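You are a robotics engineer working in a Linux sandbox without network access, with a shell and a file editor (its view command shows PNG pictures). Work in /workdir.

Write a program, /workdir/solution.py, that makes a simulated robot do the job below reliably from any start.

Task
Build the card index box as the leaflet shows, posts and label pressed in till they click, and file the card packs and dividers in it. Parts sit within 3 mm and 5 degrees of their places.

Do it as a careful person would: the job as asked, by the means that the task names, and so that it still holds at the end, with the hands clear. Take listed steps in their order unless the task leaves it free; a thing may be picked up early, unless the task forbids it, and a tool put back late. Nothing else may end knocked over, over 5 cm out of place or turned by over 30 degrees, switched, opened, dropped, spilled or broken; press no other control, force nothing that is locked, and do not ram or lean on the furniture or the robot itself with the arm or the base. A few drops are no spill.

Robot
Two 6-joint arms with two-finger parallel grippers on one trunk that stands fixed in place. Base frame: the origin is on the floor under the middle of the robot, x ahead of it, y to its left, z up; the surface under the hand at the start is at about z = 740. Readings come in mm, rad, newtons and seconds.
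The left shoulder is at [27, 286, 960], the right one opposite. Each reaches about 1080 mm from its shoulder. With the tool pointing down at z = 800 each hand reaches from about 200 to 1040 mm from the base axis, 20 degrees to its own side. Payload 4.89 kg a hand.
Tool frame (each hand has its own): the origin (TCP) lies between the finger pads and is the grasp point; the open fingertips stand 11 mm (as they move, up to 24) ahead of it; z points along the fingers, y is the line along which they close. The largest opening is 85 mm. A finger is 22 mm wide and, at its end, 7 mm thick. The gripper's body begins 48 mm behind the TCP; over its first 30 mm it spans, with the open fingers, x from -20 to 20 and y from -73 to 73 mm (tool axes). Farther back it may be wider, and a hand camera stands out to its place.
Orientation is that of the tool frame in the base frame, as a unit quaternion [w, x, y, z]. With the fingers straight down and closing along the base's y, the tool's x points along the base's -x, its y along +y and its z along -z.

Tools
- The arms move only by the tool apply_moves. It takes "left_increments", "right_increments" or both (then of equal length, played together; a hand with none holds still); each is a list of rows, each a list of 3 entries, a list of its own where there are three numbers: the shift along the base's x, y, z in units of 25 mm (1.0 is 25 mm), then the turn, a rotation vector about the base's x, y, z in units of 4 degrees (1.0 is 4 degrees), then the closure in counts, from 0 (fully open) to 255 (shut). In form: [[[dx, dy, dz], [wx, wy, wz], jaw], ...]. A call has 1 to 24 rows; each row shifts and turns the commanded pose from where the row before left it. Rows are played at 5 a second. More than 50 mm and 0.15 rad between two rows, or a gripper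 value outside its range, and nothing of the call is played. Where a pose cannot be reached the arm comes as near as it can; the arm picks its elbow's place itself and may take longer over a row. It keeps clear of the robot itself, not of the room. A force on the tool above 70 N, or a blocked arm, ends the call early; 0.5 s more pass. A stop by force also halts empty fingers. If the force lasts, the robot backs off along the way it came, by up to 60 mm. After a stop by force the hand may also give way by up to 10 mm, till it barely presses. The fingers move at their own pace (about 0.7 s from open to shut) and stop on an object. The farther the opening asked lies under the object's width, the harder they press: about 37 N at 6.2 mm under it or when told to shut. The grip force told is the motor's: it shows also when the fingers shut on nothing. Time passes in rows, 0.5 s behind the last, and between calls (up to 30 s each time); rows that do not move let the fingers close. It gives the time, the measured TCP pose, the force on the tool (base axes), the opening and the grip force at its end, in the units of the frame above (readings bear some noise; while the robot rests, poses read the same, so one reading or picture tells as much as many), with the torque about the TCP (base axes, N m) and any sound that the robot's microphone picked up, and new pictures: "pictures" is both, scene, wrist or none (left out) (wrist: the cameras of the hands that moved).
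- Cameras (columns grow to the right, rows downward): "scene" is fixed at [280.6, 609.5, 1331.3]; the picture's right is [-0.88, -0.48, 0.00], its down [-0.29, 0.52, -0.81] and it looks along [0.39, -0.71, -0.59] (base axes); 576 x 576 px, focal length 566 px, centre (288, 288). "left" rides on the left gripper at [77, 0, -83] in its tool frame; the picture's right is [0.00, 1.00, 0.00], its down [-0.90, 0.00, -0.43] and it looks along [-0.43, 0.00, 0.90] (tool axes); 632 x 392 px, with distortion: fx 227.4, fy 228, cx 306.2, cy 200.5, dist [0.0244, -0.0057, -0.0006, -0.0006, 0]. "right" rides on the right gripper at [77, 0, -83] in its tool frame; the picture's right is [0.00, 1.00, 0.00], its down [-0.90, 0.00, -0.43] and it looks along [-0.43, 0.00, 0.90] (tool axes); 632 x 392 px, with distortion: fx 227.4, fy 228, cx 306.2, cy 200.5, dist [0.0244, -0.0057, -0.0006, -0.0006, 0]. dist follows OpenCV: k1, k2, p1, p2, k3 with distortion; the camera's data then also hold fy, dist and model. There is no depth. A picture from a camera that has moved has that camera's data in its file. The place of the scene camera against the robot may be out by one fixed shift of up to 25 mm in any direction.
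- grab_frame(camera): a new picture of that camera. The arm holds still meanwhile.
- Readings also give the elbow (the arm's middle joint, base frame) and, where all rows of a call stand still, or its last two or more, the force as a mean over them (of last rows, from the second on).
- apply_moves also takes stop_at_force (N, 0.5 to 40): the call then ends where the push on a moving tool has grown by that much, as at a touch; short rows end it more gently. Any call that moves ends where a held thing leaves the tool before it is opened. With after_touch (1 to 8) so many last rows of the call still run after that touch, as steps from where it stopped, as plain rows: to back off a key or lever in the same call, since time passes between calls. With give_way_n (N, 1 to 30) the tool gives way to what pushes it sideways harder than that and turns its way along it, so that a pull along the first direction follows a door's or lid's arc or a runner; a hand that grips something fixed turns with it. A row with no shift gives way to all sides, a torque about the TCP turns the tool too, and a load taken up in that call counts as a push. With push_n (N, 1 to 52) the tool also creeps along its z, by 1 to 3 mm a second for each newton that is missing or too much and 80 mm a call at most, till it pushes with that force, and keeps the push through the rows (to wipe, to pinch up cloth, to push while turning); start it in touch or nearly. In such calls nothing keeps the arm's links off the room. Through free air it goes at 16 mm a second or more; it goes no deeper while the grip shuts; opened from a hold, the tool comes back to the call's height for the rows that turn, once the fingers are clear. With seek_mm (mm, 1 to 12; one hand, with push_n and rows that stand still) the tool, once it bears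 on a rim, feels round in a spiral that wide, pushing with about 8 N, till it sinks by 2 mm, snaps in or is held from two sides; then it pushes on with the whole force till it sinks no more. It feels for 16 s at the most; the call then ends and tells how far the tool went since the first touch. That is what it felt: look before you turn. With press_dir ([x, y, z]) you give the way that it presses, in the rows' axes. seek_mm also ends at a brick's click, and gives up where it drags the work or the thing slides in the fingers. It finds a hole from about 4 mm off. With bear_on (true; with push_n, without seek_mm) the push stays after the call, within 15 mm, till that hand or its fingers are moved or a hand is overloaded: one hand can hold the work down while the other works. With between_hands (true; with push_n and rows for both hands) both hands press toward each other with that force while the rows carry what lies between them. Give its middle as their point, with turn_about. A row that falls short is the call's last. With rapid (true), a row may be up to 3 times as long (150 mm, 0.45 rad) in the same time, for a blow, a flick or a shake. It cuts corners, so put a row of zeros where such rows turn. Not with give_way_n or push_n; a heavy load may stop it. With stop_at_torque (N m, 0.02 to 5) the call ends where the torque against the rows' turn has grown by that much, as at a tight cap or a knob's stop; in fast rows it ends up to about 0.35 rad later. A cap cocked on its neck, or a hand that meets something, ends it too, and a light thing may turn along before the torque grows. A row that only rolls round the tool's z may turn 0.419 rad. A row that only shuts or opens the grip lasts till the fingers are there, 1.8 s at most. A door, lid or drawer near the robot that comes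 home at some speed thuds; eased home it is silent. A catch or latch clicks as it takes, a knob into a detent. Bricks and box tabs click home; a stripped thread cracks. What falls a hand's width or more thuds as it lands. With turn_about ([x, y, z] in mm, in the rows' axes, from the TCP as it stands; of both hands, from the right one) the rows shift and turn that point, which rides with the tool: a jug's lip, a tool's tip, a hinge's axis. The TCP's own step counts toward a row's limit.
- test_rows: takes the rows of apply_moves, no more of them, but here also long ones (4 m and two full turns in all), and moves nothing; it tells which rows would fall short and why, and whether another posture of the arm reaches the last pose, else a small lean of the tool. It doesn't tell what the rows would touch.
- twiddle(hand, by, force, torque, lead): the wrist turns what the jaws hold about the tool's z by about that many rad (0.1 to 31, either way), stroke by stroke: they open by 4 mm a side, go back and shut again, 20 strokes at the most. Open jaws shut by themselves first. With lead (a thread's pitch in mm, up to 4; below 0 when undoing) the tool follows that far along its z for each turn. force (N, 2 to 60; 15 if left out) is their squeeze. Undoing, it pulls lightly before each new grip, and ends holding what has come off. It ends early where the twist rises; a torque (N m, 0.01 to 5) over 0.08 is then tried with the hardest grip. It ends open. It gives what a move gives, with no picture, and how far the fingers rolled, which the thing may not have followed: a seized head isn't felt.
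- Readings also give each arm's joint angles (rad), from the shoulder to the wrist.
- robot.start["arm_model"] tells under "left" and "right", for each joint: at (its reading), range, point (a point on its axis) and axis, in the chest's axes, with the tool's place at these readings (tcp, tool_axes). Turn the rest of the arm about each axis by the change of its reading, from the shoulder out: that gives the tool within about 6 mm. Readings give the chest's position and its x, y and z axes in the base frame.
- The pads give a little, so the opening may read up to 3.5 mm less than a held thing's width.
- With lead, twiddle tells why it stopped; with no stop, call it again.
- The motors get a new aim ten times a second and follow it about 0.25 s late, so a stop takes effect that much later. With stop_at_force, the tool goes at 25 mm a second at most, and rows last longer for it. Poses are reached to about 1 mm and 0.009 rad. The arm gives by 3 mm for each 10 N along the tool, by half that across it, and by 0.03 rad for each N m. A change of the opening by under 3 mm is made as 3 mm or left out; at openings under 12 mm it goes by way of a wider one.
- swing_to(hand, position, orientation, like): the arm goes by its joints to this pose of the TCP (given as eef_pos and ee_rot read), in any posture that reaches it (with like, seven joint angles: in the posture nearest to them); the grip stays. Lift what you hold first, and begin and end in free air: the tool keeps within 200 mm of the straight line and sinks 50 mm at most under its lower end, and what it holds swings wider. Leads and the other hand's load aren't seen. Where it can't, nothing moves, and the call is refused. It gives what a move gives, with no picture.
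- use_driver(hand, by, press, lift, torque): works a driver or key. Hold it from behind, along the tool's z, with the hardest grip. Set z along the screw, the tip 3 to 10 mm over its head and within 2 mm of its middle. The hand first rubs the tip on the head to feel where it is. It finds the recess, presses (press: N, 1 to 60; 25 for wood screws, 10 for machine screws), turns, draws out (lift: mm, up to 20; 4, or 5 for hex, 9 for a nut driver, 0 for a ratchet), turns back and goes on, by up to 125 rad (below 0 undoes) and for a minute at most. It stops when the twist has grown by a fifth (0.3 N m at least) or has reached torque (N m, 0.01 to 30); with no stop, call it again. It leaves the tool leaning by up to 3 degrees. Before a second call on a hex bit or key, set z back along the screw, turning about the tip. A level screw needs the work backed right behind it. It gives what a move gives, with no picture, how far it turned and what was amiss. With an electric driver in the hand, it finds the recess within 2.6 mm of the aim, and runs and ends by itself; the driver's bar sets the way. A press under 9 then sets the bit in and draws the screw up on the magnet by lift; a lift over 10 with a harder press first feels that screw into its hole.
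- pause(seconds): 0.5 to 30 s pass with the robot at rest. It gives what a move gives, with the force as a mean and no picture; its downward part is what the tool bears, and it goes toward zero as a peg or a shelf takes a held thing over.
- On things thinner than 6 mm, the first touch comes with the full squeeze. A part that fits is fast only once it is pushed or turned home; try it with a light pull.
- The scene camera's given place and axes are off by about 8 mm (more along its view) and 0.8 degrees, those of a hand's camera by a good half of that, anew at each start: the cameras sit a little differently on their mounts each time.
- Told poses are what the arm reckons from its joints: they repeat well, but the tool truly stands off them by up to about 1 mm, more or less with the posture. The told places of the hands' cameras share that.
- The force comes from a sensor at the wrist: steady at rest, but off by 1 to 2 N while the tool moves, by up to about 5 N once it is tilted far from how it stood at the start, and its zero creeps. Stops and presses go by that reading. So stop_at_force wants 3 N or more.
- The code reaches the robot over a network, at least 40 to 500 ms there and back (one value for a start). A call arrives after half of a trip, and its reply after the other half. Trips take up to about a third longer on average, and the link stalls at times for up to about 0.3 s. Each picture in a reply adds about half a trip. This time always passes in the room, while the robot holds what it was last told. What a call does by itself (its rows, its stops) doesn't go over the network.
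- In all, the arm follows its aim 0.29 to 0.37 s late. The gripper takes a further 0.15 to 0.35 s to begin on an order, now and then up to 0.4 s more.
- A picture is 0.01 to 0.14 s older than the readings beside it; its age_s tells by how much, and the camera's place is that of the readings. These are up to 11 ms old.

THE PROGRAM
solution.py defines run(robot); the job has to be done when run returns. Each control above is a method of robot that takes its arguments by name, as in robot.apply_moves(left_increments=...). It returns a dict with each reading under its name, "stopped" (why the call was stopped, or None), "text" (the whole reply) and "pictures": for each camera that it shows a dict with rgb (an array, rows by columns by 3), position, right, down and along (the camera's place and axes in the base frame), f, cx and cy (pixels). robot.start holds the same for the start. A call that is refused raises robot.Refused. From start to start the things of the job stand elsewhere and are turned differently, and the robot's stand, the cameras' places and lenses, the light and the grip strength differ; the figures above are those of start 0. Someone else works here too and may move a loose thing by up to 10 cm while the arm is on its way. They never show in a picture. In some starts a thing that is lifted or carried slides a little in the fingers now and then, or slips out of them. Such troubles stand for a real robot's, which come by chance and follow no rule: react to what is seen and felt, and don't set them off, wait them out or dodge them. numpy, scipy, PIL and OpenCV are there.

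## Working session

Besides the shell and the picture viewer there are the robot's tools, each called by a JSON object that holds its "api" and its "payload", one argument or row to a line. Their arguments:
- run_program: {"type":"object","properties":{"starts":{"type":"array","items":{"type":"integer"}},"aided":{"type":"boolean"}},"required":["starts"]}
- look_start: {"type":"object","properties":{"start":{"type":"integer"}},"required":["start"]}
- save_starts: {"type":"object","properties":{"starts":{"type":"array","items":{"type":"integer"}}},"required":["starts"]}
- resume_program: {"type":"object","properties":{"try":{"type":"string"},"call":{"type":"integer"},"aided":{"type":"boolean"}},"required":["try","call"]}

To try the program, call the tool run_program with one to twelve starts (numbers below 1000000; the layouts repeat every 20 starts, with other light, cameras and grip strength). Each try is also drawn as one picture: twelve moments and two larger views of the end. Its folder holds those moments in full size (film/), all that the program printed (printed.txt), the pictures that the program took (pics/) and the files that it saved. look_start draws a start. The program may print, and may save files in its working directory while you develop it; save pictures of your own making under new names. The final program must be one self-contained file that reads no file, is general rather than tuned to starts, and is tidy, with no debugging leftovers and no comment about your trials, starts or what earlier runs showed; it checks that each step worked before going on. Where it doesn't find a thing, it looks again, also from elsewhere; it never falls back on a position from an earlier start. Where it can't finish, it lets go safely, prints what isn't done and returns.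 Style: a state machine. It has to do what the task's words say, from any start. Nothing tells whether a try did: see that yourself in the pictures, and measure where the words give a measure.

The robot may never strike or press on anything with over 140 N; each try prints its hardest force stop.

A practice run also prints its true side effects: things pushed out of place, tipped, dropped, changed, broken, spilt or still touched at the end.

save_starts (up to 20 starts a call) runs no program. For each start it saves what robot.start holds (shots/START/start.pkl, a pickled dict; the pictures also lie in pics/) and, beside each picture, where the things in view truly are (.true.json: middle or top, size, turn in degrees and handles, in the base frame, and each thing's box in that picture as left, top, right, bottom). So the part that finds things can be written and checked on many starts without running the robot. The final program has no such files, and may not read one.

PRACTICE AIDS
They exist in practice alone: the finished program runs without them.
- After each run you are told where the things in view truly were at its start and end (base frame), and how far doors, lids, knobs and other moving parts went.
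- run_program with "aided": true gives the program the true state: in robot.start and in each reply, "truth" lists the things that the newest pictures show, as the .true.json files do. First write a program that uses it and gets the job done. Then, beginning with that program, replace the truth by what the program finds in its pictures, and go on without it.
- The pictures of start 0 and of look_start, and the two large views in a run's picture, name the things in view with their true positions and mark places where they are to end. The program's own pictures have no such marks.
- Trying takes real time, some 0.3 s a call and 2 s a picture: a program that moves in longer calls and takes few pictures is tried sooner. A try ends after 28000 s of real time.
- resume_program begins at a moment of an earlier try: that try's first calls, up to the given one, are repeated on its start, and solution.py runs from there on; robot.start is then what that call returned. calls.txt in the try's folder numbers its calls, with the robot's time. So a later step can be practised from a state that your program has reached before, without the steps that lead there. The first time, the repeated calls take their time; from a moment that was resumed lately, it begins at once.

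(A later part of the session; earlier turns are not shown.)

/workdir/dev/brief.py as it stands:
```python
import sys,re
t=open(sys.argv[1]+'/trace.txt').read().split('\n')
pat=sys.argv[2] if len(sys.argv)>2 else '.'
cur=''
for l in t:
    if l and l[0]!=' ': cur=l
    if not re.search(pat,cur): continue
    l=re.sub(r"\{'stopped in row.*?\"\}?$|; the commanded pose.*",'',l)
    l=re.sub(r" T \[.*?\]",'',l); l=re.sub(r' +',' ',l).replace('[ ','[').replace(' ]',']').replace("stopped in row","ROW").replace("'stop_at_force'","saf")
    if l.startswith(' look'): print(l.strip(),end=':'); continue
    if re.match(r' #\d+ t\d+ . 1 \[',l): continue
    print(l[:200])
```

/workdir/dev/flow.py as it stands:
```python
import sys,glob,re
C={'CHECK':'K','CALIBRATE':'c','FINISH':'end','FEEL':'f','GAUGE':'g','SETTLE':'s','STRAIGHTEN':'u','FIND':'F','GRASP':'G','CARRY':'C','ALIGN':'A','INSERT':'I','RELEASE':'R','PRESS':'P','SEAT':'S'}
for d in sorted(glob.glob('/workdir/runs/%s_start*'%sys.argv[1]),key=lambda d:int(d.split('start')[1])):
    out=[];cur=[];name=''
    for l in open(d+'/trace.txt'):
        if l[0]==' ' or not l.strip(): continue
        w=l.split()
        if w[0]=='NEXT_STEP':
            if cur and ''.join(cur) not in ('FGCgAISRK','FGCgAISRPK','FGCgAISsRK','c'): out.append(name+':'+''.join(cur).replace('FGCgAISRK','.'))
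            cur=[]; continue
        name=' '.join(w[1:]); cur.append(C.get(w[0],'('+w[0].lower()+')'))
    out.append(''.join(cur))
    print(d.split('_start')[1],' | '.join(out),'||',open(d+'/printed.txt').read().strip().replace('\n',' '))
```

{"api": "run_program", "payload": {
  "starts": [100,103,107,114],
  "aided": true
}}

```text
start 100: the program ran to its end; ended at 1171 s after 546 calls; force stops 0; side effects: none; picture: runs/024_start100/film.png
truly, at the start (base frame, mm): index box base middle [601.0, 23.0, 748.0], turned -134.0 degrees; long box panel middle [530.0, 255.0, 775.0], turned -90.0 degrees; short box panel middle [572.0, 255.0, 775.0], turned -90.0 degrees; long box panel middle [614.0, 255.0, 775.0], turned -90.0 degrees; short box panel middle [656.0, 255.0, 775.0], turned -90.0 degrees; red divider middle [695.0, 255.0, 795.0], turned -90.0 degrees; blue divider middle [737.0, 255.0, 795.0], turned -90.0 degrees; green divider middle [779.0, 255.0, 795.0], turned -90.0 degrees; pink card pack middle [769.0, -215.0, 784.0], turned -90.0 degrees; blue card pack middle [713.0, -215.0, 784.0], turned -90.0 degrees; green card pack middle [657.0, -215.0, 784.0], turned -90.0 degrees; grooved corner post middle [595.0, -149.0, 780.0], turned -90.0 degrees; grooved corner post middle [595.0, -193.0, 780.0], turned -90.0 degrees; grooved corner post middle [595.0, -237.0, 780.0], turned -90.0 degrees; grooved corner post middle [595.0, -281.0, 780.0], turned -90.0 degrees; brass label holder middle [537.0, -215.0, 763.0], turned -90.0 degrees
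truly, at the end (base frame, mm): index box base middle [600.0, 22.0, 748.0], turned -134.0 degrees; long box panel middle [649.0, -26.0, 785.0], turned -134.0 degrees; short box panel middle [657.0, 70.0, 785.0], turned -44.0 degrees; long box panel middle [561.0, 61.0, 785.0], turned -134.0 degrees; short box panel middle [553.0, -37.0, 785.0], turned 135.0 degrees; red divider middle [570.0, 52.0, 797.0], turned -134.0 degrees; blue divider middle [595.0, 26.0, 797.0], turned -134.0 degrees; green divider middle [621.0, 1.0, 797.0], turned -134.0 degrees; pink card pack middle [582.0, 40.0, 790.0], turned -134.0 degrees; blue card pack middle [608.0, 15.0, 790.0], turned -135.0 degrees; green card pack middle [634.0, -10.0, 790.0], turned -134.0 degrees; grooved corner post middle [702.0, 27.0, 782.0], turned -135.0 degrees; grooved corner post middle [597.0, -80.0, 782.0], turned -134.0 degrees; grooved corner post middle [613.0, 114.0, 782.0], turned -134.0 degrees; grooved corner post middle [508.0, 7.0, 782.0], turned -134.0 degrees; brass label holder middle [546.0, 74.0, 765.0], turned -135.0 degrees
The box is built and filled.
cpu 30 s, 546 calls, 95 looks

start 103: the program ran to its end; ended at 1261 s after 559 calls; force stops 0; side effects: none; picture: runs/024_start103/film.png
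truly, at the start (base frame, mm): index box base middle [655.0, 27.0, 748.0], turned -140.0 degrees; long box panel middle [530.0, 255.0, 775.0], turned -90.0 degrees; short box panel middle [572.0, 255.0, 775.0], turned -90.0 degrees; long box panel middle [614.0, 255.0, 775.0], turned -90.0 degrees; short box panel middle [656.0, 255.0, 775.0], turned -90.0 degrees; red divider middle [695.0, 255.0, 795.0], turned -90.0 degrees; blue divider middle [737.0, 255.0, 795.0], turned -90.0 degrees; green divider middle [779.0, 255.0, 795.0], turned -90.0 degrees; pink card pack middle [769.0, -215.0, 784.0], turned -90.0 degrees; blue card pack middle [776.0, -312.0, 778.0], turned -180.0 degrees; green card pack middle [657.0, -215.0, 784.0], turned -90.0 degrees; grooved corner post middle [595.0, -149.0, 780.0], turned -90.0 degrees; grooved corner post middle [595.0, -193.0, 780.0], turned -90.0 degrees; grooved corner post middle [595.0, -237.0, 780.0], turned -90.0 degrees; grooved corner post middle [595.0, -281.0, 780.0], turned -90.0 degrees; brass label holder middle [537.0, -215.0, 763.0], turned -90.0 degrees
truly, at the end (base frame, mm): index box base middle [655.0, 28.0, 748.0], turned -141.0 degrees; long box panel middle [700.0, -26.0, 785.0], turned -141.0 degrees; short box panel middle [718.0, 70.0, 785.0], turned -51.0 degrees; long box panel middle [621.0, 70.0, 785.0], turned -141.0 degrees; short box panel middle [602.0, -26.0, 785.0], turned 129.0 degrees; red divider middle [629.0, 60.0, 797.0], turned -141.0 degrees; blue divider middle [652.0, 32.0, 797.0], turned -141.0 degrees; green divider middle [674.0, 4.0, 797.0], turned -141.0 degrees; pink card pack middle [641.0, 47.0, 790.0], turned -141.0 degrees; blue card pack middle [662.0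, 19.0, 790.0], turned -141.0 degrees; green card pack middle [686.0, -8.0, 790.0], turned -141.0 degrees; grooved corner post middle [758.0, 22.0, 782.0], turned -141.0 degrees; grooved corner post middle [642.0, -74.0, 782.0], turned -141.0 degrees; grooved corner post middle [679.0, 117.0, 782.0], turned -141.0 degrees; grooved corner post middle [563.0, 22.0, 782.0], turned -140.0 degrees; brass label holder middle [608.0, 85.0, 765.0], turned -141.0 degrees
The box is built and filled.
cpu 35 s, 559 calls, 101 looks

start 107: the program ran to its end; ended at 1239 s after 532 calls; force stops 0; side effects: none; picture: runs/024_start107/film.png
truly, at the start (base frame, mm): index box base middle [717.0, -81.0, 748.0], turned -117.0 degrees; long box panel middle [580.0, 155.0, 775.0], turned -90.0 degrees; short box panel middle [622.0, 155.0, 775.0], turned -90.0 degrees; long box panel middle [664.0, 155.0, 775.0], turned -90.0 degrees; short box panel middle [706.0, 155.0, 775.0], turned -90.0 degrees; red divider middle [745.0, 155.0, 795.0], turned -90.0 degrees; blue divider middle [787.0, 155.0, 795.0], turned -90.0 degrees; green divider middle [829.0, 155.0, 795.0], turned -90.0 degrees; pink card pack middle [819.0, -315.0, 784.0], turned -90.0 degrees; blue card pack middle [763.0, -315.0, 784.0], turned -90.0 degrees; green card pack middle [707.0, -315.0, 784.0], turned -90.0 degrees; grooved corner post middle [645.0, -249.0, 780.0], turned -90.0 degrees; grooved corner post middle [645.0, -293.0, 780.0], turned -90.0 degrees; grooved corner post middle [645.0, -337.0, 780.0], turned -90.0 degrees; grooved corner post middle [645.0, -381.0, 780.0], turned -90.0 degrees; brass label holder middle [587.0, -315.0, 763.0], turned -90.0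 degrees
truly, at the end (base frame, mm): index box base middle [717.0, -80.0, 748.0], turned -118.0 degrees; long box panel middle [778.0, -113.0, 785.0], turned -118.0 degrees; short box panel middle [758.0, -18.0, 785.0], turned -28.0 degrees; long box panel middle [668.0, -55.0, 785.0], turned -118.0 degrees; short box panel middle [689.0, -150.0, 785.0], turned 152.0 degrees; red divider middle [680.0, -61.0, 797.0], turned -118.0 degrees; blue divider middle [712.0, -78.0, 797.0], turned -118.0 degrees; green divider middle [743.0, -95.0, 797.0], turned -118.0 degrees; pink card pack middle [695.0, -68.0, 790.0], turned -118.0 degrees; blue card pack middle [727.0, -85.0, 790.0], turned -118.0 degrees; green card pack middle [759.0, -102.0, 790.0], turned -118.0 degrees; grooved corner post middle [813.0, -46.0, 782.0], turned -118.0 degrees; grooved corner post middle [743.0, -179.0, 782.0], turned -118.0 degrees; grooved corner post middle [703.0, 11.0, 782.0], turned -118.0 degrees; grooved corner post middle [633.0, -121.0, 782.0], turned -118.0 degrees; brass label holder middle [651.0, -46.0, 765.0], turned -118.0 degrees
The box is built and filled.
cpu 29 s, 532 calls, 91 looks

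start 114: the program ran to its end; ended at 555 s after 211 calls; force stops 0; side effects: none; picture: runs/024_start114/film.png
truly, at the start (base frame, mm): index box base middle [722.0, -4.0, 748.0], turned -88.0 degrees; long box panel middle [630.0, 255.0, 775.0], turned -90.0 degrees; short box panel middle [672.0, 255.0, 775.0], turned -90.0 degrees; long box panel middle [714.0, 255.0, 775.0], turned -90.0 degrees; short box panel middle [756.0, 255.0, 775.0], turned -90.0 degrees; red divider middle [795.0, 255.0, 795.0], turned -90.0 degrees; blue divider middle [837.0, 255.0, 795.0], turned -90.0 degrees; green divider middle [879.0, 255.0, 795.0], turned -90.0 degrees; pink card pack middle [869.0, -215.0, 784.0], turned -90.0 degrees; blue card pack middle [813.0, -215.0, 784.0], turned -90.0 degrees; green card pack middle [757.0, -215.0, 784.0], turned -90.0 degrees; grooved corner post middle [695.0, -149.0, 780.0], turned -90.0 degrees; grooved corner post middle [695.0, -193.0, 780.0], turned -90.0 degrees; grooved corner post middle [695.0, -237.0, 780.0], turned -90.0 degrees; grooved corner post middle [695.0, -281.0, 780.0], turned -90.0 degrees; brass label holder middle [637.0, -215.0, 763.0], turned -90.0 degrees
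truly, at the end (base frame, mm): index box base middle [722.0, -4.0, 748.0], turned -89.0 degrees; long box panel middle [630.0, 255.0, 775.0], turned -90.0 degrees; short box panel middle [672.0, 255.0, 775.0], turned -90.0 degrees; long box panel middle [714.0, 255.0, 775.0], turned -90.0 degrees; short box panel middle [756.0, 255.0, 775.0], turned -90.0 degrees; red divider middle [795.0, 255.0, 795.0], turned -90.0 degrees; blue divider middle [837.0, 255.0, 795.0], turned -90.0 degrees; green divider middle [879.0, 255.0, 795.0], turned -90.0 degrees; pink card pack middle [869.0, -215.0, 784.0], turned -90.0 degrees; blue card pack middle [813.0, -215.0, 784.0], turned -90.0 degrees; green card pack middle [757.0, -215.0, 784.0], turned -90.0 degrees; grooved corner post middle [790.0, 73.0, 782.0], turned -88.0 degrees; grooved corner post middle [793.0, -77.0, 782.0], turned -89.0 degrees; grooved corner post middle [666.0, 70.0, 782.0], turned -89.0 degrees; grooved corner post middle [713.0, -16.0, 764.0], turned 131.0 degrees; brass label holder middle [637.0, -215.0, 763.0], turned -90.0 degrees
Cannot go on: the post 4 was not found.
Not done: post 4, label holder, back panel, front panel, left panel, right panel, green pack, green divider, blue pack, blue divider, pink pack, red divider.
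cpu 11 s, 211 calls, 43 looks
```

```bash
cd /workdir; python3 dev/flow.py 024; grep -h "present" runs/024_*/trace.txt | awk '{k=$(NF-3)" "$(NF-4)" "$(NF-2); if($2=="post")k=$(NF-3)" post "$(NF-2); a[k]=a[k]" "$(NF-1)"/"$NF} END{for(k in a)print k,a[k]}' | sort | cut -c1-260; grep -h "lean " runs/024_*/trace.txt | awk '{printf "%s%s/%s ",substr($2,1,1),$4,$NF}'; echo; python3 dev/brief.py runs/024_start114 'post 4' | cut -c1-170 | head -30
```

```text
100 post 3:FGCgAIfSRPK | label holder:FGCgAIfSRK | left panel:FGCgAIfSRK | green divider:.uuu | blue pack:FGCgCgCgCgAISsRK | blue divider:FGCgAIfSRKu | pink pack:FGCgCgAISsRK | red divider:.uuuu | blue divider:(review)uu | red divider:(review)u | green divider:(review)u | (review)end || The box is built and filled. cpu 30 s, 546 calls, 95 looks
103 post 2:FGCgAIfSRPK | post 4:FGCgAIfSRPK | label holder:FGCgAIfSRK | back panel:FGCgAIfSRK | green divider:.uuuuuuuu | blue pack:FFGCgAISsRK | blue divider:.uu | red divider:.uuuu | blue divider:(review)u | green divider:(review)u | (review)end || The box is built and filled. cpu 35 s, 559 calls, 101 looks
107 post 2:FGCgAIfSRPK | post 4:FGCgAIfSRPK | front panel:FGCgAIfSRK | left panel:FGCgAIfSRK | green divider:FGCgAIfSRKuu | blue divider:.uu | red divider:.uuuuuu | blue divider:(review)u | green divider:(review)u | (review)end || The box is built and filled. cpu 29 s, 532 calls, 91 looks
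114 post 1:FGCgAIfSRPK | post 2:FGCgAIfCgAIfCgAIfCgAIfCgAIfCgAIfCgAIfSRPK | FGCg(lost)(locate)F(locate)F(locate)(give_up)end || Cannot go on: the post 4 was not found. Not done: post 4, label holder, back panel, front panel, left panel, right panel, green pack, green divider, blue pack, blue divider, pink pack, red divider. cpu 11 s, 211 calls, 43 looks
check divider True  0.94/1.00 0.43/1.00 0.84/0.87 0.90/1.00 0.82/1.00 0.77/0.92 0.86/1.00 0.86/1.00 0.88/1.00
check holder True  0.66/0.31 0.68/0.27 0.73/0.22
check pack True  0.95/0.69 0.97/0.69 0.87/0.69 0.91/0.67 0.92/0.70 0.90/0.69 0.97/0.69 0.95/0.72 0.91/0.67
check panel True  0.92/0.00 0.90/0.08 0.88/0.30 0.90/0.00 0.92/0.00 0.90/0.03 0.90/0.19 0.90/0.00 0.90/0.00 0.90/0.05 0.90/0.44 0.90/0.00
check post True  0.74/1.00 0.73/1.00 0.76/1.00 0.82/1.00 0.69/1.00 0.76/1.00 0.70/1.00 0.74/1.00 0.70/1.00 0.76/1.00 0.70/1.00 0.75/1.00 0.74/0.98 0.76/0.98 0.74/1.00
find divider True  0.91/1.00 0.88/1.00 0.93/1.00 0.71/1.00 0.92/1.00 0.95/1.00 0.93/1.00 0.90/1.00 0.95/1.00
find holder True  0.82/0.25 0.76/0.27 0.80/0.27
find pack False  0.30/0.44
find pack True  0.97/0.70 0.97/0.71 0.95/0.70 0.96/0.67 0.97/0.68 0.97/0.71 0.96/0.71 0.97/0.71
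find panel True  0.92/0.00 0.88/0.26 0.93/0.00 0.94/0.04 0.85/0.04 0.88/0.13 0.93/0.00 0.93/0.00 0.95/0.00 0.94/0.13 0.93/0.00 0.92/0.00
find post False  0.25/0.00 0.26/0.00
find post True  0.80/0.98 0.76/1.00 0.77/1.00 0.77/1.00 0.74/1.00 0.75/1.00 0.76/1.00 0.78/1.00 0.75/1.00 0.74/1.00 0.73/1.00 0.77/1.00 0.74/1.00 0.81/1.00 0.73/1.00 0.75/1.00
g-4.75/] g-5.00/] g4.50/] g0.50/] b2.00/] b2.00/] r-1.75/] r-2.00/] r4.25/] r3.75/] r0.75/] b2.75/] b1.00/] r0.75/] g-1.00/] g-6.00/] g-6.50/] g-6.50/] g-6.50/] g4.50/] g4.50/] g4.50/] g5.00/] g0.75/] b4.25/] b4.25/] b0.75/] r4.25/] r4.25/] r4.25/] r4.25/] r0.75/] b0.75/] g0.75/] g-6.00/] g-6.25/] g0.75/] b4.00/] b4.00/] b0.50/] r-6.25/] r-6.00/] r4.25/] r4.25/] r4.25/] r-6.50/] r0.75/] b0.75/] g1.25/] 
FIND post 4
 #195 t523 r 17 [644.7 -281.4 860.6] e [-0.19 -1.02 -0.36] F [-0.4 0.5 0.2] gap 31.9 0.0 
look 39: fit card rack 6 sup 0.78 [-0.05 -0.36 -0.1 -0. 0. 0.04]
 fit post 4 1 sup 0.75 [-0.04 0.3 -0. 0.2 0. -0.41]
 present post 4 find True 0.75 1.00
 -> truth [0.6 0.2 0.1 0.4 0.] base [0.6 0.5 0.2 -0.2 0.]
GRASP post 4
 #197 t525 r 2 [694.6 -281. 861.] e [-0.27 -0.63 -0.01] F [-0.6 0.5 0.1] gap 31.9 0.0 
 #198 t528 r 9 {saf: 8} [694.2 -280.9 816.1] e [-0.67 -0.53 0.09] F [-0.5 0.7 0.2] gap 31.9 0.1 
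 #199 t530 r 4 [694.1 -280.8 816.1] e [-0.77 -0.43 0.09] F [-0.4 -0.1 0.3] gap 16.0 30.5 
 #200 t532 r 4 [694.2 -280.7 836.4] e [-0.67 -0.33 0.39] F [-0.1 0.4 -0.5] gap 16.0 30.9 
CARRY post 4
 #201 t535 r 11 [667.6 -79.8 974.9] e [-0.96 0.24 -0.1] F [-0.3 -0.5 0.1] gap 16.0 30.6 
look 40: fit post 4 1 sup 0.76 [0.27 -0.04 -0. -0. 0.03 -0.]
 fit base 4 sup 0.95 [-0.35 0.19 -0.02 0. 0. 0.01]
 -> truth [0.3 0.1 0.8 -0.2 0.] base [0.9 0.3 0. -0.2 0.]
GAUGE post 4
 #203 t539 r 14 {saf: 5} [666.9 -80.6 909.7] e [1.68 -1.13 67.52] F [-0.2 0. 0.4] gap 0.0 24.9 ROW 7 (right hand): the held thing left the tool; {'heard': 'thud', 'ROW 7 
LOST post 4
 #204 t541 r 4 [666.9 -80.5 909.5] e [0. 0.1 -0.2] F [-0.2 -0.1 0.5] gap 31.9 0.0 
 #205 t543 r 4 [666.5 -80.7 949.7] e [-0.51 -0.21 0.] F [0.2 0.1 -0.2] gap 31.9 0.0 
LOCATE post 4
FIND post 4
 #206 t546 r 10 [644.6 -280.6 860.9] e [0.03 -0.19 -0.11] F [-0.3 -0.4 0.1] gap 31.9 0.0 
look 41: fit card rack 6 sup 0.64 [0.02 0.02 -0.09 -0. 0. -0.08]
 fit post 4 1 sup 0.25 [0.01 -0.47 0. 0.55 -0. 0.03]
 present post 4 find False 0.25 0.00
LOCATE post 4
FIND post 4
look 42: fit card rack 6 sup 0.63 [-0.02 -0.05 -0.1 -0. 0. -0.02]
```

View /workdir/runs/024_start103/film.png

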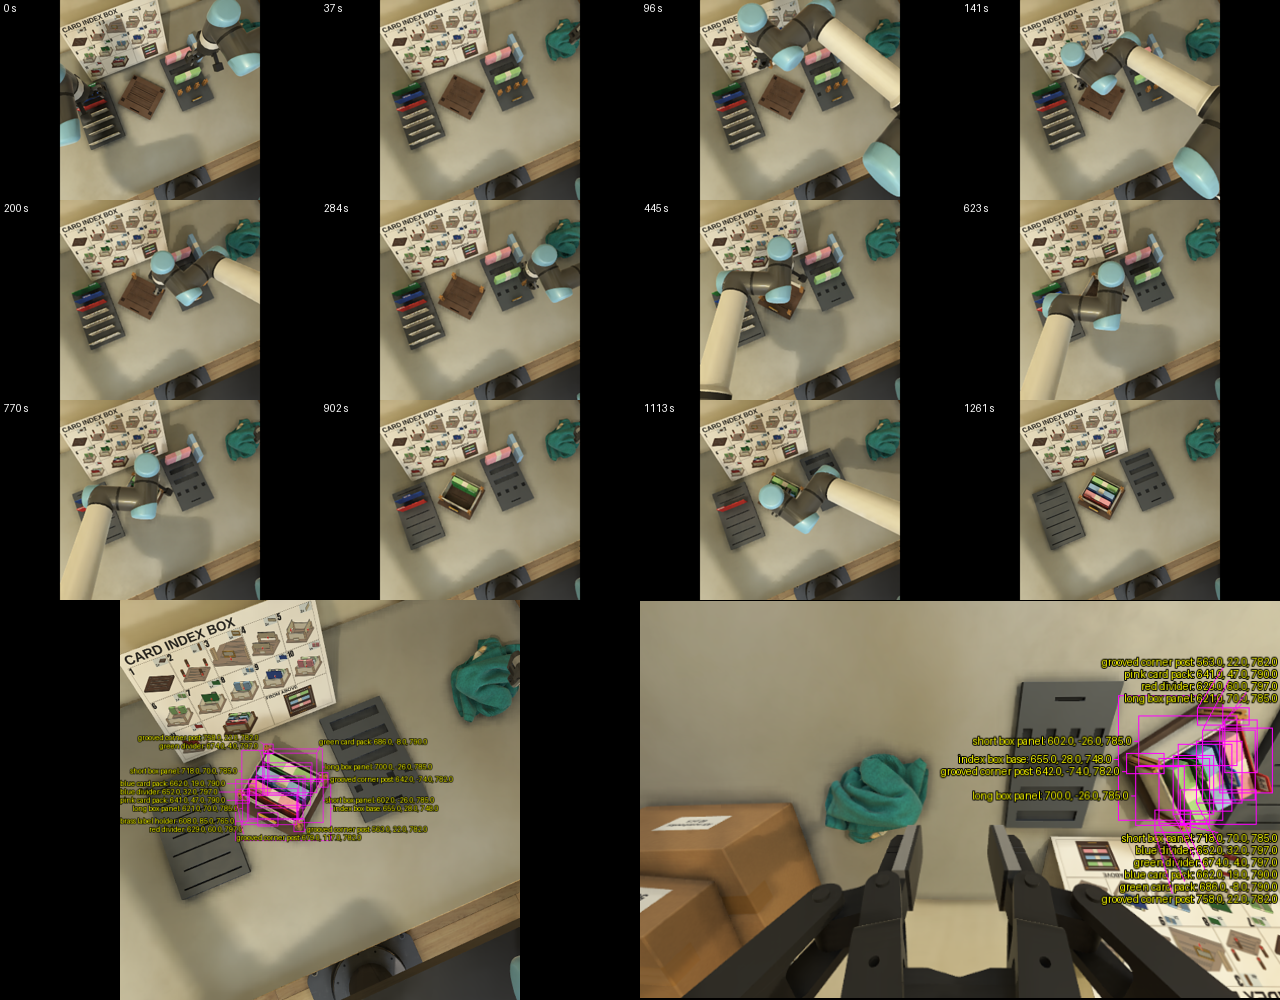

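```bash
cd /workdir; ls; ls src dev; wc -l src/*; cat dev/build.sh; cat dev/hook.py
```

```text
dev
pics
runs
shots
solution.py
src
src_018
start0
dev:
brief.py
build.sh
cam.py
draw.py
ev.py
ev1.py
ev2.py
fing.py
fing2.py
fit0.py
flow.py
he0.py
hook.py
inhand.py
lib.py
pnp.pkl
rect.py
show.py
slides.py
t1.py
t2.py
t3.py
t4.py
t5.py
t6.py
t7.py
t8.py
t9.py
tstat.py
x1.py
x2.py
x3.py
x4.py
x5.py
x6.py
x7.py
x8.py
xlib.py

src:
a_geometry.py
b_shapes.py
c_vision.py
d_kit.py
e_hand.py
f_finding.py
h_job.py
   71 src/a_geometry.py
  185 src/b_shapes.py
  307 src/c_vision.py
   91 src/d_kit.py
  169 src/e_hand.py
  104 src/f_finding.py
  407 src/h_job.py
 1334 total
#!/bin/bash
# usage: build.sh [extra.py ...] (development build) | build.sh final
cd /workdir
if [ "$1" = final ]; then cat src/[0a-y]_*.py > solution.py; else cat src/[0a-y]_*.py dev/hook.py "$@" > solution.py; fi
python3 -m py_compile solution.py && rm -rf __pycache__


# ======================= development hooks =======================
import pickle as _pk, time as _tm
np.set_printoptions(precision=2, suppress=True, linewidth=220)
_LOG = []; _N = [0]; _J = [None]; _T0 = _tm.process_time()
_QUIET = []; _TX = []
def _p(*a):
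    _QUIET.append(' '.join(str(x) for x in a))
def _snap(kit):
    return {b.name: (getattr(b.parent, 'name', getattr(b.parent, 'side', None)), None if b.local is None else b.local.copy()) for b in kit.bodies}
def _v(T):
    v = to_vector(T); return np.r_[v[:3], v[3:] / DEG]
_fit0 = fit
def fit(view, bodies, moved, sigma, *a, **k):
    before = moved.local
    s = _fit0(view, bodies, moved, sigma, *a, **k)
    _p('      fit', moved.name, len(bodies), 'sup %.2f' % s, _v(inverse(before) @ moved.local))
    if _LOG: _LOG[-1]['after'] = _snap(_J[0].kit)
    return s
_solve0 = solve_mount
def solve_mount(*a):
    r = _solve0(*a); _p('      mount', _v(inverse(a[1]) @ r[0]), 'z %.1f misfit %.2f' % (r[1][2, 3], r[2])); return r
_look0 = Hand.look
def _look(self, *a, **k):
    v = _look0(self, *a, **k)
    pic = {k: x for k, x in self.reply['pictures'][self.side].items() if k != 'rgb'}
    _LOG.append(dict(call=_N[0], side=self.side, pic=pic, tool=v.tool, mount=self.mount, gap=v.gap, white=v.white, before=_snap(self.kit),
                     after=_snap(self.kit), truth=self.reply.get('truth'), state=getattr(_J[0], '_state', ''), last=getattr(_J[0].part, 'last_seen', None), part=getattr(_J[0].part, 'name', None)))
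    _p('    look', len(_LOG) - 1)
    return v
Hand.look = _look
class _Robot:
    def __init__(s, r): s._r = r; s.start = r.start; s.Refused = r.Refused
    def __getattr__(s, n):
        f = getattr(s._r, n)
        def g(**k):
            r = f(**k); _N[0] += 1
            for h in ('left', 'right'):
                if h + '_increments' in k:
                    H = _J[0].hands[h]; P = np.array(r[h + '_eef_pos'])
                    snd = {a: b for a, b in r.items() if not a.startswith(('left', 'right', 'chest')) and a not in ('text', 'stopped', 'truth', 'pictures', 'time_s')}; _TX.append((_N[0], r['text']))
                    _p('   #%d t%.0f' % (_N[0], r['time_s']), h[0], len(k[h + '_increments']), {a: b for a, b in k.items() if 'incr' not in a and a != 'pictures'} or '',
                       P, 'e', P - H.aim[:3, 3], 'F', np.array(r[h + '_wrist_force']), 'T', np.array(r[h + '_ft_torque']), 'gap', r[h + '_finger_gap'], r[h + '_gripper_force'], (r['stopped'] or '').replace('the force on the tool changed by as much as was asked', 'touch')[:60], snd or '')
            return r
        return g
def _wrap(name):
    f = getattr(Job, name)
    def g(self):
        _p(name.upper(), getattr(self.part, 'name', '')); self._state = name
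        r = f(self)
        if self.part is not None and self.part.known and self.base.known and name in ('align', 'press', 'check', 'release'):
            _p('  -> off seat', _v(inverse(self.base.pose @ self.part.seat) @ self.part.pose))
        if name in ('find', 'carry', 'align', 'check') and _LOG and _LOG[-1]['truth'] and self.part.known:
            _p('  -> truth', _truth(self.part), 'base', _truth(self.base))
        return r
    setattr(Job, name, g)
def _truth(b):
    c = transform(b.pose, [0, 0, b.shape.size[2] / 2])
    T = [t for t in _LOG[-1]['truth'] if sorted(t.get('size', [])) == sorted(b.shape.size.tolist())]
    if not T: return None
    t = min(T, key=lambda t: length(t['centre'] - c))
    return np.round(np.r_[(t['centre'] - c) @ b.pose[:3, :3], (t['yaw'] - heading(b.pose) / DEG + 90) % 180 - 90, t['tilt']], 1)
for _s in State:
    if hasattr(Job, _s.name.lower()): _wrap(_s.name.lower())
def run(robot):
    job = _J[0] = Job(_Robot(robot))
    try:
        _DEV(job) if '_DEV' in globals() else job.run()
    finally:
        _pk.dump(_LOG, open('log.pkl', 'wb')); open('trace.txt', 'w').write('\n'.join(_QUIET) + '\n')
        open('texts.txt', 'w').write('\n'.join('#%d\n%s' % t for t in _TX))
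        print('cpu %.0f s, %d calls, %d looks' % (_tm.process_time() - _T0, _N[0], len(_LOG)))

_h0 = Job.height_over_seat
def _h(self):
    L = self.leading_point(); v = _v(inverse(self.base.pose @ self.part.seat @ L) @ self.part.pose @ L)
    line = '    at %s' % v
    if _QUIET[-1] != line: _p(line)
    return _h0(self)
Job.height_over_seat = _h

_l0 = lean_of
def lean_of(view, d):
    r = _l0(view, d); _LOG[-1]['after'] = _snap(_J[0].kit)
    _p('    lean', d.name, '%.2f' % (r / DEG), 'sup %.2f' % support([view], [d]), _truth(d) if _LOG[-1]['truth'] else '')
    return r
_s0 = stands_in_place
def stands_in_place(view, part):
    r = _s0(view, part); _p('    present', part.name, _J[0]._state, r, '%.2f %.2f' % (support([view], [part]), view.paint_share(part)))
    return r
```

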